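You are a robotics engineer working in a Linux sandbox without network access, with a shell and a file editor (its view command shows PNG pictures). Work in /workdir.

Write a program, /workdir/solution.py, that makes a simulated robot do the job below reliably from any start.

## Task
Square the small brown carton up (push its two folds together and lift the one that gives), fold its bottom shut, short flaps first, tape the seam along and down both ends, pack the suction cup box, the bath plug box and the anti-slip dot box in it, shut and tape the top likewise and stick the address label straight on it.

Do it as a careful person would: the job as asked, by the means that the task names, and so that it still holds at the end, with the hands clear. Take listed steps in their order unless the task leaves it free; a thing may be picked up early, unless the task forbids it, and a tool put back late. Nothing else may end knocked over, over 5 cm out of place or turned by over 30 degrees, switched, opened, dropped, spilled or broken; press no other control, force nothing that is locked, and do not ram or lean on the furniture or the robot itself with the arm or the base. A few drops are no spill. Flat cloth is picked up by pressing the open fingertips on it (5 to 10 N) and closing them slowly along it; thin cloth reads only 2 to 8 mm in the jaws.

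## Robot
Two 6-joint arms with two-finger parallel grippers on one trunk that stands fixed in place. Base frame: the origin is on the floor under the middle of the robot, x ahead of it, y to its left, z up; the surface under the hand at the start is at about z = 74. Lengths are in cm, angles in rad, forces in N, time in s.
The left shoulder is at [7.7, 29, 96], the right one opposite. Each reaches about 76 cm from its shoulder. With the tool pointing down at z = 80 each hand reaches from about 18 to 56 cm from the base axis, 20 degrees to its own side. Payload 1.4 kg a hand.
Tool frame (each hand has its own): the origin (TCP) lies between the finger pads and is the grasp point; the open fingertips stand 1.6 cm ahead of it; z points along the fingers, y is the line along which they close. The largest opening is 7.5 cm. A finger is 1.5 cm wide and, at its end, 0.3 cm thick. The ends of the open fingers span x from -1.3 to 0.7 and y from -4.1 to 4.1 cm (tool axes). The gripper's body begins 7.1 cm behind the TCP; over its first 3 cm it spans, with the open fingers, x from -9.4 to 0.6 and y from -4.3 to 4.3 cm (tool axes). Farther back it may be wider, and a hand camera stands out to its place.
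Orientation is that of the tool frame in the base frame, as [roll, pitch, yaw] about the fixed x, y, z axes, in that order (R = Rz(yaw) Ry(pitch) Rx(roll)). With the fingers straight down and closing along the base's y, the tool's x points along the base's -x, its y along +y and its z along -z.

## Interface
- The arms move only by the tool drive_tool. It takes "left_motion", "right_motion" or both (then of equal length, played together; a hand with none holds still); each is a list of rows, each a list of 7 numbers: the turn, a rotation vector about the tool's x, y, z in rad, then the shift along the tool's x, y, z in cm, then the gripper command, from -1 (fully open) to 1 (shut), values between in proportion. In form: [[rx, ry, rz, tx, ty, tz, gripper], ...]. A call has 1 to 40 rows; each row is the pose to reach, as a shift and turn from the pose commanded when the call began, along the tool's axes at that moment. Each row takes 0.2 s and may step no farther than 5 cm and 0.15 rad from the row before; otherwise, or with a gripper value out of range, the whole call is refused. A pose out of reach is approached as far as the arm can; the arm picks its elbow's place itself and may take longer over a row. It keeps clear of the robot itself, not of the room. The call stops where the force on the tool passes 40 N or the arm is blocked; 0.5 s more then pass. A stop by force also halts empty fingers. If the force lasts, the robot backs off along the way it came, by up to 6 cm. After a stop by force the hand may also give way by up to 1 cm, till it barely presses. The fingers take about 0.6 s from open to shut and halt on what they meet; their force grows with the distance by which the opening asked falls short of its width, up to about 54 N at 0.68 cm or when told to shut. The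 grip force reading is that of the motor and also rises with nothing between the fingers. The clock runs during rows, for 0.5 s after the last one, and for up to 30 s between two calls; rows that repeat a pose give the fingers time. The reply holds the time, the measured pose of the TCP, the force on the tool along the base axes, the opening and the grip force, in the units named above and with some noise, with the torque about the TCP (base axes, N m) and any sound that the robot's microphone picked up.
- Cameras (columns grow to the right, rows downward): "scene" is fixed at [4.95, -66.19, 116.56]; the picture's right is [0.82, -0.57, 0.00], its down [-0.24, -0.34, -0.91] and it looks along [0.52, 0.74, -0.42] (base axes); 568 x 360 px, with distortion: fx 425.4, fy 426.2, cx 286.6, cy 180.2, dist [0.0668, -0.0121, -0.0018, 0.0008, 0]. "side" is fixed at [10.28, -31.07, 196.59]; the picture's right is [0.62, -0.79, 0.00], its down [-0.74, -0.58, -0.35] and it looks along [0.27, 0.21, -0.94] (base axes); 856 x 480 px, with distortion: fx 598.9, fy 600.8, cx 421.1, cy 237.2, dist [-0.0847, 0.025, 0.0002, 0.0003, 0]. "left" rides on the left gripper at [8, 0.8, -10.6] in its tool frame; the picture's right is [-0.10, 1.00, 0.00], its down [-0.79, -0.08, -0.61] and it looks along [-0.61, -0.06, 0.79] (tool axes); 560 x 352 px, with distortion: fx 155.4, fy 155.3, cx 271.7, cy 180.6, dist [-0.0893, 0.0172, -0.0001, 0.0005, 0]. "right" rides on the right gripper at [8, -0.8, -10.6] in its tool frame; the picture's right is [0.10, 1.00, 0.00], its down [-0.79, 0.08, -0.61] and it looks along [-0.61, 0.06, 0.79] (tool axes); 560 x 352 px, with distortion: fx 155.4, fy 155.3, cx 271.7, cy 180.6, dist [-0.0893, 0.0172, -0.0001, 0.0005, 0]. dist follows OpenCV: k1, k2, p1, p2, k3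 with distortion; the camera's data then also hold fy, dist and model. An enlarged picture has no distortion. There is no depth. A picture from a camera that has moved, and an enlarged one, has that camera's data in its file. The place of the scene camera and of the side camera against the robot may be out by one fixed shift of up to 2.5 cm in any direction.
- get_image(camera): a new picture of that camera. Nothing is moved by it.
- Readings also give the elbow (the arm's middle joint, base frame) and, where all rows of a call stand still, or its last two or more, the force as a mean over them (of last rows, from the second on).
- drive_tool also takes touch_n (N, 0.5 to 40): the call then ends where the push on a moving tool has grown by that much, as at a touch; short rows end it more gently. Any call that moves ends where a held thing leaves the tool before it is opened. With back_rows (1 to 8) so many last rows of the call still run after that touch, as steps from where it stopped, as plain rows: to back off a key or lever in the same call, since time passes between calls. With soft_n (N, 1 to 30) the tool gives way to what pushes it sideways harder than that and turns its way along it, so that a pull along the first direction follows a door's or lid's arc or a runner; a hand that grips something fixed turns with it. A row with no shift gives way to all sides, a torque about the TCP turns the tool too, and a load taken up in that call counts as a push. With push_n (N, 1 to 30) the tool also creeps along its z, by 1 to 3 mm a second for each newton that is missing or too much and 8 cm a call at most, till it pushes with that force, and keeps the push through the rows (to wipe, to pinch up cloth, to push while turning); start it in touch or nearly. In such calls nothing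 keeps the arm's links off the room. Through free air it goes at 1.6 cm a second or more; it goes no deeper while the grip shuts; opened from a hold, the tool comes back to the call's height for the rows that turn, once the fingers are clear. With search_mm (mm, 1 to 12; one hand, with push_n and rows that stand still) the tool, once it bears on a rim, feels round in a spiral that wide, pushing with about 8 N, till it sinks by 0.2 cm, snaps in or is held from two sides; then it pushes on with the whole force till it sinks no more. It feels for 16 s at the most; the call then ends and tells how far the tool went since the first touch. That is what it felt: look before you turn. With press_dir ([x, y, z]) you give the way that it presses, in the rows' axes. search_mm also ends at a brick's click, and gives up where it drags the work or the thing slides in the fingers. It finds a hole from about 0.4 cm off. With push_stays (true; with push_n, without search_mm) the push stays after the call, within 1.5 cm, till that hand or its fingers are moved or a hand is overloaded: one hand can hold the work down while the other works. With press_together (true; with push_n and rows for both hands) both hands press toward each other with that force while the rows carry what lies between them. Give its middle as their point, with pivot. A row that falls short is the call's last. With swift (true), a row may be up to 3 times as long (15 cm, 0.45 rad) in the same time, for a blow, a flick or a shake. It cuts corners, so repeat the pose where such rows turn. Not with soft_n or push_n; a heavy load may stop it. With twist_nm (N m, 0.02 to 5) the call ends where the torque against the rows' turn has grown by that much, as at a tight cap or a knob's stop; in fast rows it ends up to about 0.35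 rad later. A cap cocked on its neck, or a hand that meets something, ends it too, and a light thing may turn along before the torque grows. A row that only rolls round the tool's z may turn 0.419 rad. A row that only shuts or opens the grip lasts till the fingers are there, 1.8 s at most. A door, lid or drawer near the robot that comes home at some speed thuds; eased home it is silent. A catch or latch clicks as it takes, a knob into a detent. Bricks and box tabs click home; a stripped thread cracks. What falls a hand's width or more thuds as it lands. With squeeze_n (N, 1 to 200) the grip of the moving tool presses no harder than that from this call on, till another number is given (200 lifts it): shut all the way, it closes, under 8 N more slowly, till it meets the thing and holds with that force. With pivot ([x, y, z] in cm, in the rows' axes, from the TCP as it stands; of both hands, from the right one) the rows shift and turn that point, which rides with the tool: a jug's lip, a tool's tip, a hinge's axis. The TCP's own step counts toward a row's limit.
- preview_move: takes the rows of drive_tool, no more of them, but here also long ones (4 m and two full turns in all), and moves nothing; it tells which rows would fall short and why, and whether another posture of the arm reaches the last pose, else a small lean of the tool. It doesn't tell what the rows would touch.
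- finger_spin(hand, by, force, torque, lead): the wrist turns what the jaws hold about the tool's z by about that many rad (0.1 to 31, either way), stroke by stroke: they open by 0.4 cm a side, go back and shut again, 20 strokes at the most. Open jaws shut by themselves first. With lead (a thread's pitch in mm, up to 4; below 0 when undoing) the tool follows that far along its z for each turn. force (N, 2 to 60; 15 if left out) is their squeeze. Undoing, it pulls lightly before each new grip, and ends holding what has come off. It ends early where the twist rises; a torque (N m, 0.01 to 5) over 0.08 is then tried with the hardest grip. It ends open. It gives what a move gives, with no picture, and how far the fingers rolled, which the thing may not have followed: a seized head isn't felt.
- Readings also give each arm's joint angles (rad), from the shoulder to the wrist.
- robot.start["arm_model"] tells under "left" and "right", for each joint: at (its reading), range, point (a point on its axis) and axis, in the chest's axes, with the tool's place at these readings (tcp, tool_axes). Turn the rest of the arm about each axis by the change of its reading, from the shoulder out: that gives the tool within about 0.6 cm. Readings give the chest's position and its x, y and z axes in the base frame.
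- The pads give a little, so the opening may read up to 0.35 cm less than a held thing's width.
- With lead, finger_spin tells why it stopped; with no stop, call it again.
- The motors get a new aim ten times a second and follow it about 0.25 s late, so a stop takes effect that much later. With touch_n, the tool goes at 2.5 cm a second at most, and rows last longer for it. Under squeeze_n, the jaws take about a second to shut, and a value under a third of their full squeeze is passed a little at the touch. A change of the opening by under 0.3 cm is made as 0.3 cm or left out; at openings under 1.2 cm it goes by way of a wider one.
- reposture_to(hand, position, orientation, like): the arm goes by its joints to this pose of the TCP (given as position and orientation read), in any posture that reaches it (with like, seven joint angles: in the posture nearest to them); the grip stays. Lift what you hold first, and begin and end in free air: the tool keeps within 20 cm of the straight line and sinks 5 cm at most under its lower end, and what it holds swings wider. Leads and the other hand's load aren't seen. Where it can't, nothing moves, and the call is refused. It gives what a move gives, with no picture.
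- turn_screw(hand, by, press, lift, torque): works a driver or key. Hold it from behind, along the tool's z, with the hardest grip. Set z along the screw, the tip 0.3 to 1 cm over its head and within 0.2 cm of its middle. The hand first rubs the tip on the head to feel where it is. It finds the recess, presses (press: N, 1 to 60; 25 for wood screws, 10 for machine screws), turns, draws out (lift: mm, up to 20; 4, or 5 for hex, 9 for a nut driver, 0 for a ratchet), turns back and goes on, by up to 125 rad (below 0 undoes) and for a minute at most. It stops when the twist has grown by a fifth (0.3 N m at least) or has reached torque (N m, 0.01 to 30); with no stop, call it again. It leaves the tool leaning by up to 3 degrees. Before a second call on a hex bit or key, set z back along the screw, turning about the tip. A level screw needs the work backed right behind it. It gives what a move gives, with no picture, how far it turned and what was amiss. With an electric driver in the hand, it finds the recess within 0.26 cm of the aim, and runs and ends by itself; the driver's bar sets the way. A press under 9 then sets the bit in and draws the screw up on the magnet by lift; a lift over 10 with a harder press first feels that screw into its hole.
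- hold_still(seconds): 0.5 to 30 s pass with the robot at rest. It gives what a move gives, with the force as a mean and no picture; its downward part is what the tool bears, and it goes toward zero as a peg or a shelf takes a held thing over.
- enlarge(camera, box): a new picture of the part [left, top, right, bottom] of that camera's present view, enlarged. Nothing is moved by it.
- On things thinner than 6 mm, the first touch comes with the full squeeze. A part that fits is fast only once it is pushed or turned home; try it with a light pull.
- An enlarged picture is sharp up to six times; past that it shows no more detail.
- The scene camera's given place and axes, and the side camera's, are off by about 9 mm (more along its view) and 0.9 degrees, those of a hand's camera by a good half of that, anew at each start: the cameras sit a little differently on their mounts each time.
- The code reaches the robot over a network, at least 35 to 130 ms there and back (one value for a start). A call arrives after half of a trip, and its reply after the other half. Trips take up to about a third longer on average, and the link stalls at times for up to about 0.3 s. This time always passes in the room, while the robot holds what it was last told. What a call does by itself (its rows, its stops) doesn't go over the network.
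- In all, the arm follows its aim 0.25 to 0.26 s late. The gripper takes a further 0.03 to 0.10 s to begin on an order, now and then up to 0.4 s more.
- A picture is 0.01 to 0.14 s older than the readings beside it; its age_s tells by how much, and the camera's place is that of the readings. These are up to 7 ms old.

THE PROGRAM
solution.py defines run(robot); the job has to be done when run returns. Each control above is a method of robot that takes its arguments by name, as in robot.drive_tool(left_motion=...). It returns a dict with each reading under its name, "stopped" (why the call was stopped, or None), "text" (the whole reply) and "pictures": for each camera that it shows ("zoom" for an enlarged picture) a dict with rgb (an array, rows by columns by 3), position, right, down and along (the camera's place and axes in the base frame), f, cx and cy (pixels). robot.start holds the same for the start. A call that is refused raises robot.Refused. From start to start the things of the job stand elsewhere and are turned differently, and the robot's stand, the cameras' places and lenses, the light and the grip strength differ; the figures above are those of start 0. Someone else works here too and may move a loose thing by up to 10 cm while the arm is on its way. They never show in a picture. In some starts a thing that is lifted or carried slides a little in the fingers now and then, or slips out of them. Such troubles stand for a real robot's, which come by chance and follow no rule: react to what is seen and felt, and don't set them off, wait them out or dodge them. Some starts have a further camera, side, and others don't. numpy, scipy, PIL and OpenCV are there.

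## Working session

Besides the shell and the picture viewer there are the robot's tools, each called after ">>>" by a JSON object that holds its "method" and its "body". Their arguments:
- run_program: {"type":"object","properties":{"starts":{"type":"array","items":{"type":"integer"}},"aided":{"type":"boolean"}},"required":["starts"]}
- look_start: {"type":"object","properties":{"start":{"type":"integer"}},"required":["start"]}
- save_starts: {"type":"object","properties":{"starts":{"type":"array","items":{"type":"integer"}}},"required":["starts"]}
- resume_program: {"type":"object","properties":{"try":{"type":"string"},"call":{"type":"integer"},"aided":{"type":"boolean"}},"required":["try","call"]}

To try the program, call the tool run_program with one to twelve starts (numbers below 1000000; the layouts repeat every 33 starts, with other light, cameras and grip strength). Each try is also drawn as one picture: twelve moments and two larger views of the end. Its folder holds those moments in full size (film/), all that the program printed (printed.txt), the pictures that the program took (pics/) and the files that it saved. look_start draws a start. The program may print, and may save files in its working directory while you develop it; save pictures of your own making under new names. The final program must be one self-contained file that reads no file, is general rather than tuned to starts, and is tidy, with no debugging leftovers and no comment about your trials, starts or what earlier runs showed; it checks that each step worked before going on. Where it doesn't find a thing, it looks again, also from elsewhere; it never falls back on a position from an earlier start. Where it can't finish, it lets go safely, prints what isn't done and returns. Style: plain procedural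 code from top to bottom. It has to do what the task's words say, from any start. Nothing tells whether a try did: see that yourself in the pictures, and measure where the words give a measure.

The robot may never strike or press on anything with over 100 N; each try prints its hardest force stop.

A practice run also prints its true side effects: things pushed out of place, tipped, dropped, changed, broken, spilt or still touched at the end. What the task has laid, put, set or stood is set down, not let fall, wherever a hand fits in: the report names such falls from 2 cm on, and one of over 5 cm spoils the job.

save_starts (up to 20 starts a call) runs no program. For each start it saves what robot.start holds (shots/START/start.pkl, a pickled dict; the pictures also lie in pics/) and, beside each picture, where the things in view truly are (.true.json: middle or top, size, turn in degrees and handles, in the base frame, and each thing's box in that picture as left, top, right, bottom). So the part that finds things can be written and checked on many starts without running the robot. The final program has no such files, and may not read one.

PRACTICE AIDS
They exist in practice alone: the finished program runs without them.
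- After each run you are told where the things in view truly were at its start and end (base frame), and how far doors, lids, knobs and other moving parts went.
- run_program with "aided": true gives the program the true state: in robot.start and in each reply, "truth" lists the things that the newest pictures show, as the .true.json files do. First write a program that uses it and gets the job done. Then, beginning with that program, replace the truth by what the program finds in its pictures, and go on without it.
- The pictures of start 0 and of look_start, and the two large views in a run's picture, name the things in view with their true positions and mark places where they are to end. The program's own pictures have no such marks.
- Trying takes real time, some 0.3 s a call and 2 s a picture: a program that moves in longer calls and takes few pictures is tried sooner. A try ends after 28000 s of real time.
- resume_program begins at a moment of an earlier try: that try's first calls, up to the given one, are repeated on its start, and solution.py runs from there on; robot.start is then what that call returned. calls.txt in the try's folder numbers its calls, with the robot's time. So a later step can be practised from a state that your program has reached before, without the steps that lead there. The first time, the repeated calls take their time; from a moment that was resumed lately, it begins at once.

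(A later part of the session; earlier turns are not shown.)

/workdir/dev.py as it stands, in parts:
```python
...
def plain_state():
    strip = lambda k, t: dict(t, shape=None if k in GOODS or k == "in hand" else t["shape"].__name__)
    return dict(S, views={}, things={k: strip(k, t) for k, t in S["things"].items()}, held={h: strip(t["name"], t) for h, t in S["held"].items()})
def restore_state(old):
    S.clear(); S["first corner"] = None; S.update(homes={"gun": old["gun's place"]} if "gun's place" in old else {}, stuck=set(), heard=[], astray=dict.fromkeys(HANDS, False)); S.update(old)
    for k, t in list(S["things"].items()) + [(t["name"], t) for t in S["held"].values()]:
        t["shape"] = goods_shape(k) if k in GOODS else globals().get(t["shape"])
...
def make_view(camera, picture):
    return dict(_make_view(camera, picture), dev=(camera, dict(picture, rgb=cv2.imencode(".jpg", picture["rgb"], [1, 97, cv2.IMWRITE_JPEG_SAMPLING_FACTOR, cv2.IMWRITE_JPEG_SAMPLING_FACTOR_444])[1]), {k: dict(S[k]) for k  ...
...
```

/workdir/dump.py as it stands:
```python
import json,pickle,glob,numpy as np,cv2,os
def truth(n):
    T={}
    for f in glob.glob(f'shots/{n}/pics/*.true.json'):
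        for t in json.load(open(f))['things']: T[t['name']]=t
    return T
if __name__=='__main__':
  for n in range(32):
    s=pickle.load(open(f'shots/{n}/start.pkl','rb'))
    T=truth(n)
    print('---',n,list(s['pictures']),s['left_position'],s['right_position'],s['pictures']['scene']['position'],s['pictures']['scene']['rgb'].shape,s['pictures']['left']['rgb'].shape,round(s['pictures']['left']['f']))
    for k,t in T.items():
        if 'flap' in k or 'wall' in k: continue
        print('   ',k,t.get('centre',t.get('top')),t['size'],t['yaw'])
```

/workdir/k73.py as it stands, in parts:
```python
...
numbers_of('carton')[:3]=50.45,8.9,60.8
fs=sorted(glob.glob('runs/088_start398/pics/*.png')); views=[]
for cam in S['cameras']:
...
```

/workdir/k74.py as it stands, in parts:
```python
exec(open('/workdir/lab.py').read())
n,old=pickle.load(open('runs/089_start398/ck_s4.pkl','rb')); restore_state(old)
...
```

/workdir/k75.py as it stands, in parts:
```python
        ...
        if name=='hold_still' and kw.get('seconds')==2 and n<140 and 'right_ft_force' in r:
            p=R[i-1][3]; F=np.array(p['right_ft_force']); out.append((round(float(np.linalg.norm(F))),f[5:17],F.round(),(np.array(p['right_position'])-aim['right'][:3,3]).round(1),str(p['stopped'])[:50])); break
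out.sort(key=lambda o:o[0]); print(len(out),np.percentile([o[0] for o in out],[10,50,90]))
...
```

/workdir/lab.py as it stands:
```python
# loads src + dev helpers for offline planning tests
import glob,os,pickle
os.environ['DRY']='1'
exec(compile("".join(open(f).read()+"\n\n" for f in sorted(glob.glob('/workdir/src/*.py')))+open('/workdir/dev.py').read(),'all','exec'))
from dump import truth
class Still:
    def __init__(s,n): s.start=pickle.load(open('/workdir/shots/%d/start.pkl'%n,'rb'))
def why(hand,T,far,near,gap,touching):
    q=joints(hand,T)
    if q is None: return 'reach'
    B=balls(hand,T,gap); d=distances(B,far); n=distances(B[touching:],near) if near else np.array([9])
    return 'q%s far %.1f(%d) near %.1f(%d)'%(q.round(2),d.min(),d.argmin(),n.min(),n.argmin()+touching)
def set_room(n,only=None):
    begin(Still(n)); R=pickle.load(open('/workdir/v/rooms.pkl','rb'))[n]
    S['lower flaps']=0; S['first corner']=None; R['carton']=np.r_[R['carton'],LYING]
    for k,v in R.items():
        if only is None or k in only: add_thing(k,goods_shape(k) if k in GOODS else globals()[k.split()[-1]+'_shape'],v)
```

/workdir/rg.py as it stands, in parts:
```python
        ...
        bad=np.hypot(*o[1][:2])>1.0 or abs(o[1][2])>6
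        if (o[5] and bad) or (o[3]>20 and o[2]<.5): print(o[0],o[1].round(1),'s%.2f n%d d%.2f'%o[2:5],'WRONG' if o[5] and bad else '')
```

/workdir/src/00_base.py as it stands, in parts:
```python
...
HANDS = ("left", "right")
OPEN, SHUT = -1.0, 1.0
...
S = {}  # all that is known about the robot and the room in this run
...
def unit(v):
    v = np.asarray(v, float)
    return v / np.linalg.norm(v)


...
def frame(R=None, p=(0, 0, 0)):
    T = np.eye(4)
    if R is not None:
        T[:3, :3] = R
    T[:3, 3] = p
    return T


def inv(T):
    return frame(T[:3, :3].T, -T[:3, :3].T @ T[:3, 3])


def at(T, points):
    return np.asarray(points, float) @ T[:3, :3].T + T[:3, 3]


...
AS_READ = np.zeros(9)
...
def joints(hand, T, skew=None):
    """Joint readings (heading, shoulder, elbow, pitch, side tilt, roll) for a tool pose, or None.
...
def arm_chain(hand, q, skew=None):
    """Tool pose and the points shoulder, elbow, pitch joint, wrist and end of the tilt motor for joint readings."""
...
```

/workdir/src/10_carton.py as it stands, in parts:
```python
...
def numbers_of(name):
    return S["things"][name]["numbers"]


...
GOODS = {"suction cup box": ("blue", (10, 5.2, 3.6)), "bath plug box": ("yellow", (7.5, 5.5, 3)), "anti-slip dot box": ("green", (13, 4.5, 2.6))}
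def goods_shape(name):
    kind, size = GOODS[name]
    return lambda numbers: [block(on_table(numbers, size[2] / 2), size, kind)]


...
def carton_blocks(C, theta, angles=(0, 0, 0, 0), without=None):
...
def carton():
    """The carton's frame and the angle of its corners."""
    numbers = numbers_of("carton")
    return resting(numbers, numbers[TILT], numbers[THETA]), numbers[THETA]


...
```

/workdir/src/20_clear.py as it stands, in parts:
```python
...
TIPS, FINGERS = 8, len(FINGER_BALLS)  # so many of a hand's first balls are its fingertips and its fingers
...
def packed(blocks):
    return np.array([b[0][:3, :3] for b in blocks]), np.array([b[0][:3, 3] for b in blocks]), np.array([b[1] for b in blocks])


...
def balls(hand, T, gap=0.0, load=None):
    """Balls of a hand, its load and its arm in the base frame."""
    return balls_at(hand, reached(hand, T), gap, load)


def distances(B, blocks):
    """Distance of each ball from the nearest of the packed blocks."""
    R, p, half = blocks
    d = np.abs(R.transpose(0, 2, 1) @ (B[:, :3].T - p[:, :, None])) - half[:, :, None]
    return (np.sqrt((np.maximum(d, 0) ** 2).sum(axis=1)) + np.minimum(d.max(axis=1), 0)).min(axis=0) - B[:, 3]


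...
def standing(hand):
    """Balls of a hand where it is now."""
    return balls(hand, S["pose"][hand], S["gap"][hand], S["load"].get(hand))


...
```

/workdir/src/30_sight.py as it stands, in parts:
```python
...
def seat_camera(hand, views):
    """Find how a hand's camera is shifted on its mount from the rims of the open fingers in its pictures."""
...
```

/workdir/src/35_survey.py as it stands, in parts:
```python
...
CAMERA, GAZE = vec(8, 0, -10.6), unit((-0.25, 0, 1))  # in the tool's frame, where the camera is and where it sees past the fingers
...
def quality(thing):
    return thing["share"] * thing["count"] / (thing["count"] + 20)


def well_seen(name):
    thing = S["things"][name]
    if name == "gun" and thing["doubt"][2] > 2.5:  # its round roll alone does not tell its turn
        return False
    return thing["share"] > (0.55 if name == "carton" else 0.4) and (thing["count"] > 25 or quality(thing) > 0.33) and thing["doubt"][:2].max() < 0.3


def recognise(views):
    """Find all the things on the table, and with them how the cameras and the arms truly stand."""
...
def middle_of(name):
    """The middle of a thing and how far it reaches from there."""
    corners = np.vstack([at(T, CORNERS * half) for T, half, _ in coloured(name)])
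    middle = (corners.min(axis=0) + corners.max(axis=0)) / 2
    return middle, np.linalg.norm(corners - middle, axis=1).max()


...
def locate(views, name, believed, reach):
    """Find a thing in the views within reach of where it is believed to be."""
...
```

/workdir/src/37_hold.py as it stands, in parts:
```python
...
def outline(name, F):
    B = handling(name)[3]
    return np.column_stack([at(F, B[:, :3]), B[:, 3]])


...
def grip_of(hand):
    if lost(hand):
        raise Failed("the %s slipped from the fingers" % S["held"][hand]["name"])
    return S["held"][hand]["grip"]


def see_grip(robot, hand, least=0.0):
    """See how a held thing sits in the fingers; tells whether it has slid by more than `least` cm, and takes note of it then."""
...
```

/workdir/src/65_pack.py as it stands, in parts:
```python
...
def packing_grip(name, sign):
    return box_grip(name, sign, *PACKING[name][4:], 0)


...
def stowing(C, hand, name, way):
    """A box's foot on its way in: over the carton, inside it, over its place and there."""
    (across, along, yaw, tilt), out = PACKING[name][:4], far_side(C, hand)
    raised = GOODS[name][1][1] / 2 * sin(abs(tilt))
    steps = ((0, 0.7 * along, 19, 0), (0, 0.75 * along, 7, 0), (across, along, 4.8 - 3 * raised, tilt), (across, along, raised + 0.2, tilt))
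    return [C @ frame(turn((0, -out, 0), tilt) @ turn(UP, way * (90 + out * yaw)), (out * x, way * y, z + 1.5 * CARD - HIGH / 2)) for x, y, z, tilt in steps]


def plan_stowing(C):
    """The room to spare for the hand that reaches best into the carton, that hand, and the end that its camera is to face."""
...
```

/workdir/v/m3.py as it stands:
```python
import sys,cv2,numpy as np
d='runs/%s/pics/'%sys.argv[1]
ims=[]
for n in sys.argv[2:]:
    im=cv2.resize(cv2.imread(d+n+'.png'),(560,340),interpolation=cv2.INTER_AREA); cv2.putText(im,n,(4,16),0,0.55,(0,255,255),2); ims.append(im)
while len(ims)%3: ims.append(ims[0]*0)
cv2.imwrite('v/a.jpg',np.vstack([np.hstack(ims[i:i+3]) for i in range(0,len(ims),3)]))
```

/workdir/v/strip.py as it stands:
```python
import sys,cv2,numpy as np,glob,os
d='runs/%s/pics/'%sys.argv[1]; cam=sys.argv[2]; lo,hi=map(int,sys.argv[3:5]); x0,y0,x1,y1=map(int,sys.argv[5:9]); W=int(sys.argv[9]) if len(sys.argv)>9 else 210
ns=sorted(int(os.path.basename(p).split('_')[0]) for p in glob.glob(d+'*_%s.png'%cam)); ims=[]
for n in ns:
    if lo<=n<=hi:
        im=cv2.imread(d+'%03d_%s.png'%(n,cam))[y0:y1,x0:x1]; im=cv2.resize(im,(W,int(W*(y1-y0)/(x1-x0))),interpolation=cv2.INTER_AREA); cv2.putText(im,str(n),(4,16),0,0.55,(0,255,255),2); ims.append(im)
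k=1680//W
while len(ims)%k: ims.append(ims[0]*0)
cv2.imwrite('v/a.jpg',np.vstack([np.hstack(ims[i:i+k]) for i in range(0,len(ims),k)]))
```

```bash
cd /workdir && cat > rp.py <<'E'
# offline replay of the sight on a final run's pictures
exec(open('/workdir/lab.py').read())
import json,os
def load(d,n,cam):
    f='%s/pics/%03d_%s.png'%(d,n,cam); p=json.load(open(f[:-3]+'json')); p['rgb']=cv2.imread(f)[...,::-1].copy(); return p
def mount(h):
    s=1 if h=='left' else -1
    R=Rotation.from_matrix(np.column_stack([(-.10*s,1,0),(-.79,-.08*s,-.61),(-.61,-.06*s,.79)])).as_matrix()
    return frame(R,(8,.8*s,-10.6))
def set_hand(h,p):
    T=frame(Rotation.from_matrix(np.column_stack([p[a] for a in ('right','down','along')])).as_matrix(),p['position'])@inv(mount(h))
    S['read'][h]=T; S['pose'][h]=S['aim'][h]=arm_chain(h,joints(h,T,AS_READ))[0]
def groups(d):
    L=sorted((int(os.path.basename(f).split('_')[0]),os.path.basename(f)[:-4].split('_')[1]) for f in glob.glob(d+'/pics/*.png')); G=[]
    for n,c in L:
        if G and n-G[-1][-1][0]<=1 and c not in [k for _,k in G[-1]]: G[-1].append((n,c))
        else: G.append([(n,c)])
    return G
def views_for(d,g):
    P={c:load(d,n,c) for n,c in g}
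    for h in HANDS:
        if h in P: set_hand(h,P[h])
    return [make_view(c,p) for c,p in P.items()]
def replay_survey(d):
    S.clear(); S.update(read={}, pose={}, aim={}, force={}, gap=dict.fromkeys(HANDS,7.5), load={}, held={}, things={}, homes={}, stuck=set(), cameras={}, views={}, heard=[], grip=dict.fromkeys(HANDS, OPEN), skew=dict.fromkeys(HANDS, AS_READ))
    G=groups(d); views=[v for g in G[:4] for v in views_for(d,g)]
    for h in HANDS: seat_camera(h,views)
    k=4
    recognise(views)
    while len(G[k])==1: views+=views_for(d,G[k]); k+=1
    recognise(views)
    return G[k:]
E
cat > k76.py <<'E'
exec(open('/workdir/rp.py').read())
d='runs/102_start422'; G=replay_survey(d)
print({k:t['numbers'][:3].round(1).tolist() for k,t in S['things'].items()})
del S['things']['carton']
for g in G:
    if len(g)<2 or g[0][0]>400: continue
    views=views_for(d,g); before=S['things']['feeder']
    views=[v for v in views if v['camera'] not in HANDS or unit(at(inv(S["pose"][v['camera']]), middle_of('feeder')[0]) - CAMERA) @ GAZE > 0.4]
    t=locate(views,'feeder',before['numbers'],13)
    print(g[0][0],[v['camera'][:2] for v in views],t['numbers'].round(1),'s%.2f n%d'%(t['share'],t['count']),well_seen('feeder'), 'gap %.1f'%distances(standing('left'),packed(before['shape'](before['numbers']))).min() if 'left' in [c for _,c in g] else '')
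    S['things']['feeder']=before
E
export OMP_NUM_THREADS=1; time python k76.py
```

```text
{'carton': [37.5, -22.9, -6.5], 'leaflet': [65.3, -23.5, -5.3], 'table': [48.2, -19.2, -6.2], 'walls': [48.2, -19.2, -6.2], 'paper': [50.8, -73.2, -6.0], 'gun': [40.9, -53.2, -7.7], 'feeder': [20.3, -26.5, -84.4], 'suction cup box': [36.9, 4.4, 43.7], 'bath plug box': [49.0, -0.6, 1.2], 'anti-slip dot box': [40.4, 21.0, 51.5], 'roll': [72.2, 22.5, 3.8], 'other roll': [65.4, 34.3, -0.7]}
28 ['sc', 'si'] [ 23.7 -16.8 -96.2] s0.25 n148 False gap 25.9
34 ['sc', 'si'] [ 21.9 -33.7 -95.7] s0.23 n121 False gap 24.7
44 ['sc', 'si'] [ 23.4 -19.6 -96.5] s0.22 n145 False gap 24.4
63 ['sc', 'ri', 'le', 'si'] [ 23.2 -21.9 -96.4] s0.20 n235 False gap 52.9
69 ['sc', 'ri', 'le', 'si'] [ 23.2 -21.3 -96.3] s0.23 n223 False gap 19.8
78 ['sc', 'ri', 'le', 'si'] [ 22.8 -25.8 -96.1] s0.21 n219 False gap 19.4
87 ['sc', 'ri', 'le', 'si'] [ 22.  -32.4 -95.9] s0.24 n245 False gap 29.1
93 ['sc', 'ri', 'le', 'si'] [ 22.2 -30.1 -96.7] s0.14 n198 False gap 10.1
98 ['sc', 'ri', 'le', 'si'] [ 20.6 -26.4 -86.8] s0.10 n183 False gap 15.0
104 ['sc', 'si'] [ 21.5 -38.5 -84.9] s0.16 n130 False gap 31.2
120 ['sc', 'ri', 'le', 'si'] [ 23.5 -19.7 -96.2] s0.20 n251 False gap 53.3
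126 ['sc', 'ri', 'si'] [ 23.4 -19.9 -96.3] s0.20 n215 False gap 28.7
136 ['sc', 'ri', 'si'] [ 23.4 -20.  -96.3] s0.20 n215 False 
143 ['sc', 'ri', 'si'] [ 23.4 -19.9 -96.3] s0.20 n215 False gap 40.1
164 ['sc', 'ri', 'le', 'si'] [ 23.5 -19.8 -96.2] s0.20 n253 False gap 53.1
171 ['sc', 'ri', 'le', 'si'] [ 21.2 -34.8 -85.3] s0.13 n140 False gap 25.9
183 ['sc', 'ri', 'le', 'si'] [ 23.4 -20.  -96.4] s0.15 n171 False gap 26.6
196 ['sc', 'ri', 'le', 'si'] [ 23.3 -12.8 -87.3] s0.12 n225 False gap 40.0
201 ['sc', 'ri', 'le', 'si'] [  22.4  -18.8 -150.5] s0.14 n175 False gap 11.2
210 ['sc', 'ri', 'le', 'si'] [ 24.8 -17.7 -43.4] s0.11 n253 False gap 29.2
215 ['sc', 'ri', 'si'] [  17.4  -24.8 -124.4] s0.19 n141 False 
220 ['sc', 'le', 'si'] [ 19.8 -29.9 -90.5] s0.18 n119 False gap 27.3
230 ['sc', 'ri', 'le', 'si'] [ 21.9 -33.3 -96.1] s0.21 n126 False gap 21.0
243 ['sc', 'le', 'si'] [ 21.9 -33.4 -96.1] s0.18 n133 False gap 22.8
251 ['sc', 'ri', 'le', 'si'] [ 22.2 -30.7 -96.2] s0.16 n172 False gap 35.6
266 ['sc', 'ri', 'le', 'si'] [ 20.1 -26.2 -84. ] s0.12 n168 False gap 34.5
271 ['sc', 'le', 'si'] [ 19.7 -18.8 -97.4] s0.28 n104 False gap 34.5
279 ['sc', 'le', 'si'] [ 19.9 -17.5 -97.3] s0.30 n105 False gap 34.5
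287 ['sc', 'ri', 'le', 'si'] [ 19.9 -18.  -95. ] s0.26 n157 False gap 34.5
292 ['sc', 'ri', 'le', 'si'] [ 19.9 -17.3 -97.4] s0.27 n115 False gap 34.5
301 ['sc', 'le', 'si'] [ 23.4 -19.3 -96.7] s0.23 n181 False gap 25.5
306 ['sc', 'le', 'si', 'ri'] [ 23.2 -20.2 -94.8] s0.22 n217 False gap 21.4
311 ['sc', 'si'] [ 21.9 -33.5 -96.4] s0.16 n134 False 
340 ['sc', 'le', 'si', 'ri'] [ 20.  -18.1 -91. ] s0.25 n170 False gap 30.4
346 ['sc', 'ri', 'le', 'si'] [ 22.4 -28.9 -95.9] s0.22 n156 False gap 30.7
355 ['sc', 'ri', 'le', 'si'] [ 19.9 -19.2 -97. ] s0.21 n152 False gap 29.3
360 ['sc', 'le', 'si'] [  24.   -20.6 -107. ] s0.12 n138 False gap 29.3
369 ['sc', 'ri', 'le', 'si'] [ 21.6 -36.3 -96. ] s0.24 n98 False gap 29.3
374 ['sc', 'le', 'si'] [ 21.6 -36.  -96. ] s0.25 n97 False gap 29.4
379 ['sc', 'si'] [ 21.6 -35.8 -96.1] s0.30 n76 False gap 29.7
389 ['sc', 'si'] [ 21.6 -36.6 -96. ] s0.27 n78 False 
396 ['sc', 'si'] [ 21.6 -35.9 -96. ] s0.32 n76 False gap 28.4
real	1m2.229s
user	1m1.328s
sys	0m0.354s
```

```bash
cd /workdir && ls runs/102_start419/pics/*side.png 2>/dev/null | sed 's/.*\///; s/_side.png//' | sort -n | tr '\n' ' '; echo; ls runs/102_start419/pics/*scene.png | sed 's/.*\///; s/_scene.png//' | sort -n | tr '\n' ' '; cat src/65_pack.py
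```

```text
000 005 029 037 043 049 058 068 075 089 104 113 122 126 132 142 150 163 169 185 190 197 205 210 218 223 228 261 269 278 283 288 296 300 307 316 321 325 334 347 352 360 376 381 390 398 402 412 422 431 451 456 460 468 476 480 489 499 509 530 535 546 560 566 575 587 607 620 641 654 675 688 699 704 710 715 721 726 732 737 746 751 760 765 771 794 801 809 815 819 848 853 862 868 872 903 912 917 925 931 935 965 970 976 985 1004 1009 1015 1021 1046 1055 1064 1073 1082 1091 1100 
000 002 028 034 040 046 056 065 072 086 101 110 119 124 129 139 147 160 166 182 187 196 202 207 216 221 226 259 266 275 281 286 294 298 304 313 318 323 331 344 349 358 373 378 388 396 400 409 419 428 448 454 458 466 474 478 486 496 506 527 532 543 557 563 572 584 604 619 638 653 672 687 696 701 707 712 718 723 729 734 743 748 757 762 768 791 798 807 812 817 845 850 860 865 870 900 909 914 923 928 933 962 967 974 982 1001 1006 1013 1018 1043 1052 1061 1070 1079 1088 1097 # ---------------------------------------------------------------- packing
# The short flaps swing deep into the carton's ends, so the highest box is pushed to the middle of the near wall, the others go along the far one.

PACKING = {  # how far across and along the carton a box is laid, its turn, the hand's tilt toward the arm, and the grip's place and lean along the box
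    "bath plug box": (4.2, 7.0, 0, 20, -3.0, 19), "suction cup box": (-1.6, 0.1, 15, 5, 0.3, 4), "anti-slip dot box": (3.9, -4.4, 0, 18, 4.5, 7)}


def packing_grip(name, sign):
    return box_grip(name, sign, *PACKING[name][4:], 0)


def far_side(C, hand):
    """The sign of the carton's x that leads away from an arm."""
    return np.sign(C[:3, 0] @ (C[:3, 3] - ARM_BASE[hand]))


def stowing(C, hand, name, way):
    """A box's foot on its way in: over the carton, inside it, over its place and there."""
    (across, along, yaw, tilt), out = PACKING[name][:4], far_side(C, hand)
    raised = GOODS[name][1][1] / 2 * sin(abs(tilt))
    steps = ((0, 0.7 * along, 19, 0), (0, 0.75 * along, 7, 0), (across, along, 4.8 - 3 * raised, tilt), (across, along, raised + 0.2, tilt))
    return [C @ frame(turn((0, -out, 0), tilt) @ turn(UP, way * (90 + out * yaw)), (out * x, way * y, z + 1.5 * CARD - HIGH / 2)) for x, y, z, tilt in steps]


def plan_stowing(C):
    """The room to spare for the hand that reaches best into the carton, that hand, and the end that its camera is to face."""
    far, near, options = fixtures(), packed(carton_blocks(C, 90)), [(-9.0, None, 0)]
    for hand, way in [(hand, way) for hand, way in product(HANDS, (1, -1)) if S["first corner"] in (None, (far_side(C, hand), way))]:
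        poses = [F @ packing_grip(name, 1) for name in PACKING for F in stowing(C, hand, name, way)]
        spare = min(margin(hand, T, far) for T in poses)
        options.append((min([spare] + [margin(hand, T, far, near, 5.0, FINGERS) + 1 for T in poses if spare > 0]), hand, way))
    return max(options)


def packing_hold(hand, name, place, far):
    """The room to spare for taking a box from a place into the carton, and the way round that gives it."""
    return max((grip_room(hand, name, place, packing_grip(name, sign), far), sign) for sign in (1, -1))


def fetch_box(robot, hand, name):
    """Take a box in the grip for packing, if need be after passing it nearer; gives the way round that it is held."""
    def liking(place):
        spare, out = packing_hold(hand, name, place, far)[0], place[:2] - ARM_BASE[hand][:2]
        if spare > 1:
            return 15 + spare
        return np.hypot(*(place - numbers_of(name))[:2]) > 4 and 7 - abs(np.hypot(*out) - 35) / 8 - abs(wrap(place[2] - yaw_of(out), 180)) / 45

    for _ in range(4):
        far = around(name)
        spare, sign = packing_hold(hand, name, numbers_of(name), far)
        if spare > 0.5:
            take(robot, hand, name, packing_grip(name, sign))
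            return sign
        pass_box(robot, name, liking)
    raise Failed("the %s does not lie right for the hand" % name)


def in_carton(name):
    return (np.abs(at(inv(carton()[0]), on_table(numbers_of(name))[:3, 3])[:2]) < (WIDE / 2, LONG / 2)).all()


def lower_box(robot, hand, poses):
    """Take a held box down to the carton's floor; gives the way back."""
    for allowance in (0.6, 0.9, 1.2):
        look(robot, "carton", free=[other(hand)])
        see_grip(robot, hand)
        *way_in, place = poses()
        move(robot, hand, *way_in, cm=1.5)
        settle(robot, hand, way_in[-1], 0.3)
        sag = S["aim"][hand][:3, 3] - way_in[-1][:3, 3]
        move(robot, hand, shifted(place, sag), bearing(hand, shifted(place, sag), -UP * 3), cm=1.0)
        log("  lowered", (S["pose"][hand] - place)[:3, 3]); boxes_state(robot)  #DEV
        if S["pose"][hand][2, 3] < place[2, 3] + allowance:
            move(robot, hand, shifted(place, sag))
            return [shifted(place, sag + UP * 5)] + way_in[1::-1]
        move(robot, hand, *way_in[::-1], cm=1.5)
    raise Failed("the box does not reach the carton's floor")


def nudge_box(robot, hand, name, way):
    """Push the box that was just let go against the near wall with the shut fingers."""
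    C, side, (_, wide, high) = carton()[0], far_side(carton()[0], hand), GOODS[name][1]
    R, out = turn(UP, -way * side * PACKING[name][2]) @ (stowing(C, hand, name, way)[-1] @ packing_grip(name, 1))[:3, :3], C[:3, 0] * side

    def tips(across, height):
        return tip_at(C[:3, 3] + out * across + C[:3, 1] * 0.5 * way + UP * (high + height + 1.5 * CARD - HIGH / 2), R)

    behind = (at(S["pose"][hand], TIP) - C[:3, 3]) @ out + wide / 2 + 1.5
    move(robot, hand, tips(0, 2), cm=1)
    settle(robot, hand, tips(behind, 1.5), 0.3)
    move(robot, hand, shifted(S["aim"][hand], -UP * 3.3), tips(wide + 0.4 - WIDE / 2, -1.8), cm=0.8)
    boxes_state(robot)  #DEV
    move(robot, hand, tips(0, -1), tips(0, 3), cm=1.5)


def pack_box(robot, name):
    look(robot, name, free=() if in_carton(name) else HANDS)
    if not in_carton(name):
        make_workable(robot, PACKING_NEEDS)
        _, hand, way = plan_stowing(carton()[0])
        sign = fetch_box(robot, hand, name)

        def poses():
            return [F @ frame(turn(UP, 90 - 90 * sign)) @ grip_of(hand) for F in stowing(carton()[0], hand, name, way)]

        make_way(robot, hand, *poses())
        travel(robot, hand, poses()[0])
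        way_out = lower_box(robot, hand, poses)
        release(robot, hand, GOODS[name][1][1] + 0.8)
        S["first corner"] = far_side(carton()[0], hand), way
        move(robot, hand, way_out[0], cm=1)
        set_grip(robot, hand, SHUT, 6, squeeze_n=8)
        if S["gap"][hand] > 1:
            set_grip(robot, hand, OPEN)
        elif PACKING[name][0] < 0:
            nudge_box(robot, hand, name, way)
        move(robot, hand, *way_out[1:], cm=2, squeeze_n=200)
        look(robot, name, free=())
        if not in_carton(name):
            raise Failed("the %s is not in the carton" % name)
    del S["things"][name]
    snap(robot, "in", cams=HANDS); boxes_state(robot)  #DEV
```

```bash
cd /workdir && cat > k77.py <<'E'
exec(open('/workdir/rp.py').read())
import sys
for d in sys.argv[1:]:
    try:
        t0=time.process_time(); replay_survey(d)
        print(d[5:],'%.0fs'%(time.process_time()-t0),' '.join('%s(%d,%d)%d'%(k[:4],*t['numbers'][:2].round(),100*quality(t)) for k,t in S['things'].items() if 'share' in t),flush=True)
    except Exception as e: print(d,'ERR',repr(e),flush=True)
E
export OMP_NUM_THREADS=1; sed -i 's/^import json,os/import json,os,time/' rp.py
(python k77.py runs/102_* runs/094_start40[6-9] runs/094_start41[01] > v/sv_a.txt 2>&1 &) ; (python k77.py runs/088_* runs/094_start41[2-7] > v/sv_b.txt 2>&1 &)
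python v/strip.py 102_start419 side 375 735 150 60 560 440 240
```

```text
(no output)
```

View /workdir/v/a.jpg

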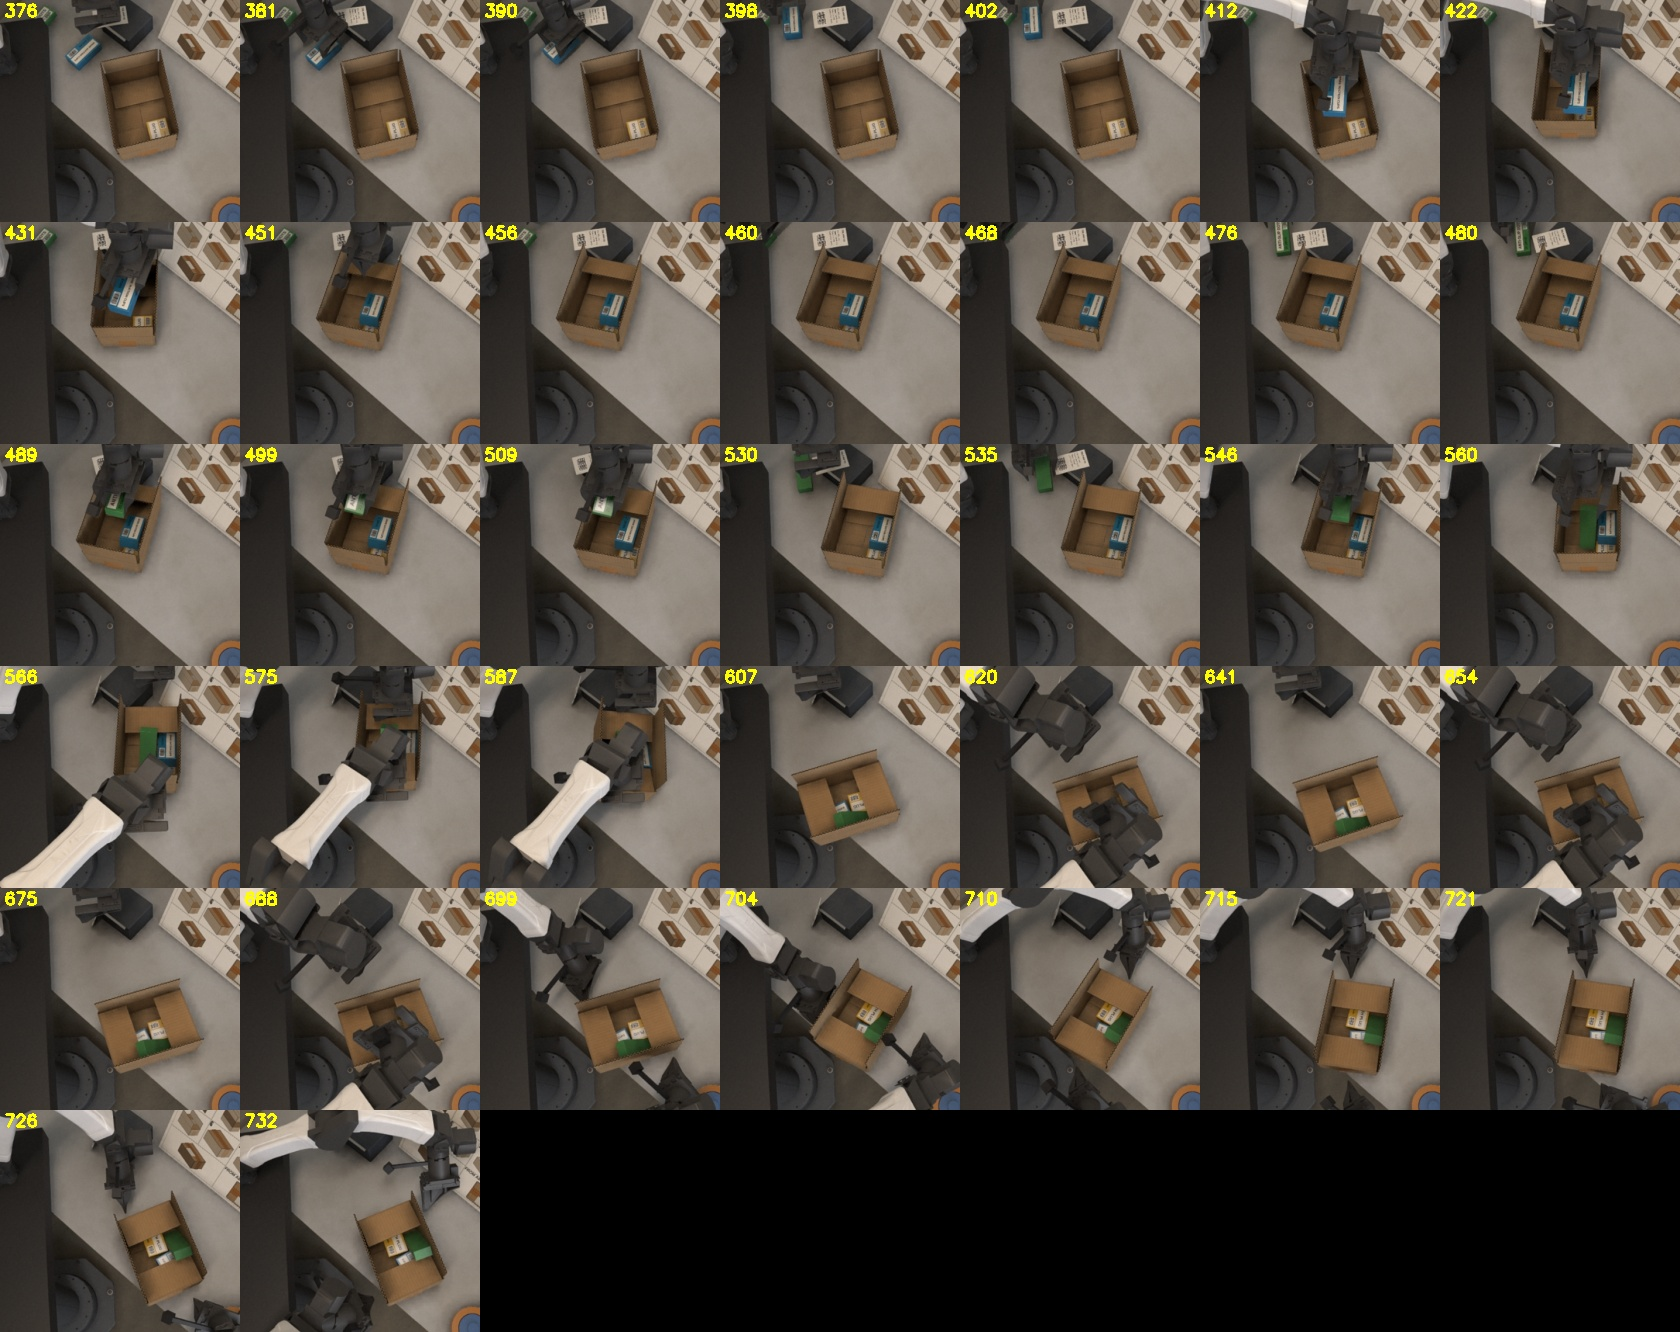

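```bash
cd /workdir && ls runs/102_start419/pics | grep -E '^(3[3-9]|4[0-5])' | grep png | sed 's/.png//' | tr '\n' ' '; python v/m3.py 102_start419 402_side 401_left 412_side 409_scene 411_left 410_right 422_side 421_left 420_right 2>&1 | tail -1; cat v/sv_a.txt v/sv_b.txt
```

```text
331_scene 332_right 333_left 334_side 344_scene 345_right 346_left 347_side 349_scene 350_right 351_left 352_side 358_scene 359_right 360_side 361_left 373_scene 374_right 375_left 376_side 378_scene 379_right 380_left 381_side 388_scene 389_right 390_side 391_left 396_scene 397_left 398_side 400_scene 401_left 402_side 409_scene 410_right 411_left 412_side 419_scene 420_right 421_left 422_side 428_scene 429_right 430_left 431_side 448_scene 449_right 450_left 451_side 453_left 454_scene 455_right 456_side 458_scene 459_left 102_start418 38s cart(49,-16)94 leaf(72,-21)38 pape(59,-71)80 gun(49,-49)83 feed(64,12)82 suct(37,16)65 bath(54,8)54 anti(52,26)81 roll(70,37)68 othe(77,26)71
102_start419 34s cart(50,9)95 leaf(69,28)15 pape(96,-16)87 gun(81,-5)77 feed(37,40)82 suct(21,35)82 bath(32,30)79 anti(12,48)54 roll(26,67)74 othe(40,65)71
102_start420 32s cart(42,-19)94 leaf(71,-23)17 pape(56,-71)75 gun(46,-50)80 feed(68,9)71 suct(44,16)76 bath(57,8)73 anti(54,28)68 roll(72,36)79 othe(79,24)73
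088_start394 35s cart(42,-16)90 leaf(71,-27)21 pape(65,-75)83 gun(61,-57)78 feed(71,5)74 suct(38,27)66 bath(59,12)79 anti(47,23)81 roll(78,22)80 othe(71,34)75
088_start395 32s cart(48,-23)94 leaf(78,-22)16 pape(65,-71)85 gun(61,-53)79 feed(68,12)71 suct(46,6)85 bath(55,20)63 anti(49,34)74 roll(73,37)79 othe(81,26)80
088_start396 34s cart(44,-14)92 leaf(69,-15)40 pape(63,-66)83 gun(60,-46)80 feed(61,14)79 suct(30,14)87 bath(47,17)88 anti(33,26)86 roll(60,43)84 othe(69,32)82
```

View /workdir/v/a.jpg

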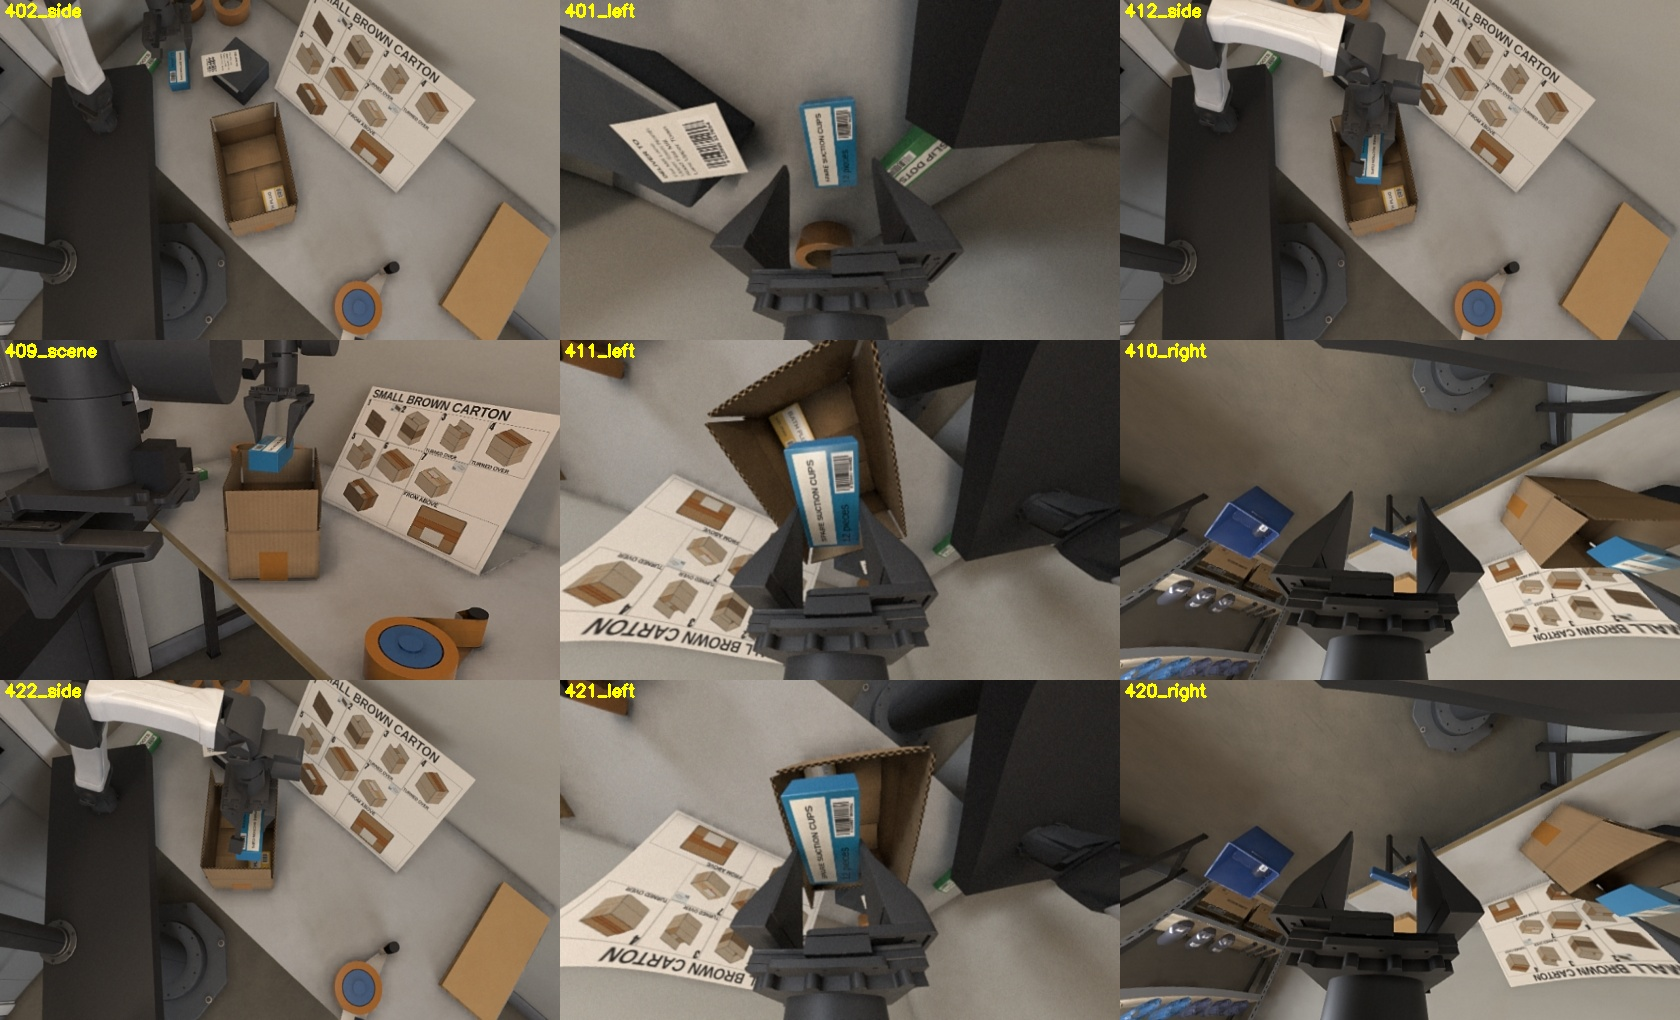

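```bash
cd /workdir && sed -n 1,60p src/10_carton.py; cat > k78.py <<'E'
exec(open('/workdir/rp.py').read())
d='runs/102_start419'; G=replay_survey(d); pickle.dump((0,plain_state()),open('v/s419.pkl','wb'))
E
export OMP_NUM_THREADS=1; python k78.py; sed -n '392,440p' runs/102_start419/calls.txt | awk '{printf "%s:%s%s ", $1, int($2), substr($4,1,1)}'
```

```text
# ---------------------------------------------------------------- the things on the table
# A thing is a set of coloured blocks (pose, half sizes, colour) that depends on a few numbers, first of all x, y and turn.

TABLE = 74.0


def sin(degrees):
    return math.sin(math.radians(degrees))


def cos(degrees):
    return math.cos(math.radians(degrees))


def yaw_of(v):
    return math.degrees(math.atan2(v[1], v[0]))


def block(T, size, kind=""):
    return T, np.asarray(size, float) / 2, kind


def ring(T, inner, outer, height, kind):
    """A twelve-sided stand-in for a ring."""
    middle = frame(None, ((inner + 0.99 * outer) / 2, 0, 0))
    return [block(T @ frame(turn(UP, a)) @ middle, (0.99 * outer - inner, 0.53 * outer, height), kind) for a in range(0, 360, 30)]


def on_table(numbers, height=0.0):
    return frame(turn(UP, numbers[2]), (numbers[0], numbers[1], TABLE + height))


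def add_thing(name, shape, numbers):
    S["things"][name] = dict(shape=shape, numbers=np.array(numbers, float))


def numbers_of(name):
    return S["things"][name]["numbers"]


def parts_of(name, numbers=None):
    return S["things"][name]["shape"](numbers_of(name) if numbers is None else numbers)


GOODS = {"suction cup box": ("blue", (10, 5.2, 3.6)), "bath plug box": ("yellow", (7.5, 5.5, 3)), "anti-slip dot box": ("green", (13, 4.5, 2.6))}


def goods_shape(name):
    kind, size = GOODS[name]
    return lambda numbers: [block(on_table(numbers, size[2] / 2), size, kind)]


# The carton's frame: origin in the middle of the tube, z toward the end that is worked on next, x toward the long wall
# that is the far one when it stands. Its numbers: x, y, turn, the angle of its corners, those of the upper flaps and its tilt.

LONG, WIDE, HIGH, FLAP, CARD = 22.0, 15.0, 10.1, 7.6, 0.35
FAR, NEAR, LEFT, RIGHT = SIDES = range(4)
STANDING, ON_A_BOX, LYING, UPSIDE_DOWN = 0, 11, -90, -180
PLACE, THETA, FLAPS, LONG_FLAPS, SHORT_FLAPS, TILT = slice(3), 3, slice(4, 8), slice(4, 6), slice(6, 8), 8

392:812d 393:813d 394:815d 395:818d 396:818g 397:818g 398:819g 399:819g 400:824d 401:825d 402:826d 403:827d 404:831d 405:831g 406:831g 407:831g 408:832g 409:836d 410:837d 411:838d 412:839d 413:841d 414:841d 415:843d 416:845d 417:850d 418:851d 419:852d 420:853d 421:854d 422:857d 423:858d 424:861d 425:861g 426:861g 427:861g 428:861g 429:867d 430:867g 431:868g 432:868g 433:868g 434:872d 435:872g 436:872g 437:872g 438:873d 439:874d 440:875d 
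```

```bash
cd /workdir && cat > k79.py <<'E'
exec(open('/workdir/rp.py').read())
d='runs/102_start419'; n,old=pickle.load(open('v/s419.pkl','rb')); restore_state(old)
G={g[0][0]:g for g in groups(d)}
numbers_of('carton')[:]=44,18,50,90,0,0,0,0,0; S['lower flaps']=90
for k in GOODS: S['things'].pop(k)
name='suction cup box'
class R:
    n=0; truth=None
keep_look=lambda *a: print('   in hand',S['things']['in hand']['numbers'].round(1),round(S['things']['in hand']['share'],2))
for k in [k for k in G if 315<k<460]:
    views=views_for(d,G[k])
    t=locate(views,'carton',numbers_of('carton'),20); C=carton()[0]; T=inv(C)@S['pose']['left']
    print(k,t['numbers'].round(1),'s%.2f'%t['share'],'hand',T[:3,3].round(1),'x',T[:3,0].round(2),'z',T[:3,2].round(2))
    if k in (409,419,428):
        hand='left'; _,_,way=plan_stowing(C)
        print('  nominal',[(inv(C)@F@packing_grip(name,1))[:3,3].round(1) for F in stowing(C,hand,name,way)],way)
        S['held'][hand]=dict(name=name,shape=goods_shape(name),grip=packing_grip(name,1),numbers=np.zeros(3)); S['load'][hand]=outline(name,inv(packing_grip(name,1))); S['gap'][hand]=5.2
        S['views']={v['camera']:v for v in views}; see_grip(R,hand)
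        near=packed(carton_blocks(C,90))
        for g in (packing_grip(name,1),grip_of(hand)):
            P=[F@g for F in stowing(C,hand,name,way)]
            print('  room',[round(float(distances(balls(hand,T,5.2)[FINGERS:],near).min()),1) for T in P],(inv(C)@P[-1])[:3,3].round(1))
        S['held'].clear(); S['load'].clear()
E
export OMP_NUM_THREADS=1; python k79.py; cat v/sv_a.txt v/sv_b.txt | sed 's/([-0-9,]*)/ /g' | tail -n +4
```

```text
318 [40.2 13.9  4.8 91.2  0.2  1.7  5.2 -3.2  0. ] s0.88 hand [ 6.9 -4.  36.6] x [ 0.37  0.78 -0.5 ] z [ 0.43 -0.62 -0.66]
323 [40.3 13.8  4.8 91.7  0.3  1.8  5.5 -4.  -0. ] s0.93 hand [-11.1  38.4   2.1] x [-0.15 -0.93  0.33] z [-0.05 -0.33 -0.94]
331 [40.3 13.8  4.8 92.1  0.5  1.6  7.5 -2.1  0. ] s0.88 hand [-0.2 -1.9 16.4] x [ 0.   -0.95  0.31] z [-0.01 -0.31 -0.95]
344 [40.5 13.9  3.6 92.6  0.5  1.5  6.2 -0.9  0. ] s0.88 hand [-0.2 -2.3 16.6] x [ 0.02 -0.94  0.33] z [ 0.01 -0.33 -0.94]
349 [40.5 13.9  3.5 92.8  0.5  1.7  5.1 -1.9  0. ] s0.92 hand [-16.9  21.2   2.6] x [-0.96 -0.1   0.25] z [-0.27  0.24 -0.93]
358 [40.5 13.9  3.5 92.9  0.5  1.7  5.1 -1.9  0. ] s0.93 hand [-17.5  22.5   2. ] x [-0.97 -0.08  0.24] z [-0.25  0.24 -0.94]
373 [40.5 13.9  3.5 93.   0.5  1.5  4.8 -1.4  0. ] s0.92 hand [-9.4 19.8 19.6] x [-1.    0.06  0.01] z [-0.01  0.   -1.  ]
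378 [40.5 13.9  3.5 92.8  0.6  1.5  5.1 -2.1  0. ] s0.92 hand [-15.   21.5   3.1] x [-0.78 -0.63  0.  ] z [-0.    0.01 -1.  ]
388 [40.5 13.9  3.5 92.7  0.5  1.6  5.1 -2.2  0. ] s0.91 hand [-15.1  21.5   2. ] x [-0.8  -0.61 -0.01] z [ 0.    0.01 -1.  ]
396 [40.5 13.9  3.4 92.8  0.4  1.6  5.4 -1.8  0. ] s0.93 hand [-15.5  31.9   3. ] x [-0.06 -1.   -0.  ] z [-0.  0. -1.]
400 [40.5 13.9  3.5 92.8  0.4  1.6  5.2 -1.6  0. ] s0.93 hand [-15.7  34.1   3.1] x [-0.07 -1.    0.06] z [ 0.   -0.06 -1.  ]
409 [40.5 13.9  3.6 92.8  0.3  1.7  5.3 -1.5  0. ] s0.85 hand [-0.1 -0.  17.7] x [-0.26 -0.96  0.07] z [-0.03 -0.06 -1.  ]
  nominal [array([-0.1, -0.4, 17.8]), array([-0.1, -0.4,  5.8]), array([-2. , -0.4,  2.9]), array([-2. , -0.4, -0.8])] -1
   in hand [-0.   0.6 -0.1  0.7 -0.   1.1] 0.87
  room [11.5, 1.3, 0.9, 0.2] [-2.  -0.4 -0.8]
  room [12.6, 1.4, 0.3, 0.3] [-1.9  0.4  0.3]
419 [ 38.7  19.4 -10.7  93.   -0.3   0.9   5.2  -1.8   0. ] s0.75 hand [ 2.8 -4.5 18.6] x [-0.01 -1.    0.05] z [-0.01 -0.05 -1.  ]
  nominal [array([-0.1, -0.4, 17.8]), array([-0.1, -0.4,  5.8]), array([-2. , -0.4,  2.9]), array([-2. , -0.4, -0.8])] -1
   in hand [-0.  -0.3  0.   0.6  0.   0.6] 0.56
  room [11.5, 1.3, 0.9, 0.2] [-2.  -0.4 -0.8]
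  room [12.0, 1.0, 0.3, 0.3] [-1.9  0.2 -0.2]
428 [38.7 23.  -9.7 92.7  0.9  0.   5.3  1.4  0. ] s0.78 hand [ 0.8 -3.4 18.7] x [-0.28 -0.96 -0.03] z [ 0.01  0.02 -1.  ]
  nominal [array([-0.1, -0.4, 17.8]), array([-0.1, -0.4,  5.8]), array([-2. , -0.4,  2.9]), array([-2. , -0.4, -0.8])] -1
   in hand [ 0.1  1.9 -0.   0.7 -0.   0.7] 0.91
  room [11.5, 1.3, 0.9, 0.2] [-2.  -0.4 -0.8]
  room [12.4, 1.4, 0.5, 0.3] [-1.8  0.4 -0.1]
448 [ 37.2  22.8 -23.   92.    0.4   0.1  27.6   1.6   0. ] s0.82 hand [ 1.4  1.1 18.6] x [-0.03 -1.   -0.01] z [ 0.    0.01 -1.  ]
453 [ 37.2  22.9 -22.8  91.7   0.    0.5  29.4   0.1   0. ] s0.81 hand [-28.   17.2   6.9] x [ 0.39 -0.92  0.01] z [-0.46 -0.2  -0.86]
458 [ 37.2  23.  -22.5  91.6  -0.5   0.7  31.2  -2.    0. ] s0.93 hand [-33.   14.5   1.8] x [-0.29 -0.92  0.26] z [-0.08 -0.25 -0.97]
102_start421 33s cart 94 leaf 21 pape 82 gun 79 feed 69 suct 72 bath 60 anti 72 roll 80 othe 74
102_start422 41s cart 94 leaf 30 pape 84 gun 84 feed 14 suct 87 bath 86 anti 81 roll 65 othe 58
088_start394 35s cart 90 leaf 21 pape 83 gun 78 feed 74 suct 66 bath 79 anti 81 roll 80 othe 75
088_start395 32s cart 94 leaf 16 pape 85 gun 79 feed 71 suct 85 bath 63 anti 74 roll 79 othe 80
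088_start396 34s cart 92 leaf 40 pape 83 gun 80 feed 79 suct 87 bath 88 anti 86 roll 84 othe 82
088_start397 33s cart 93 leaf 18 pape 87 gun 77 feed 81 suct 81 bath 58 anti 84 roll 90 othe 83
088_start398 39s cart 86 leaf 12 pape 88 gun 76 feed 78 suct 80 bath 72 anti 77 roll 75 othe 73
```

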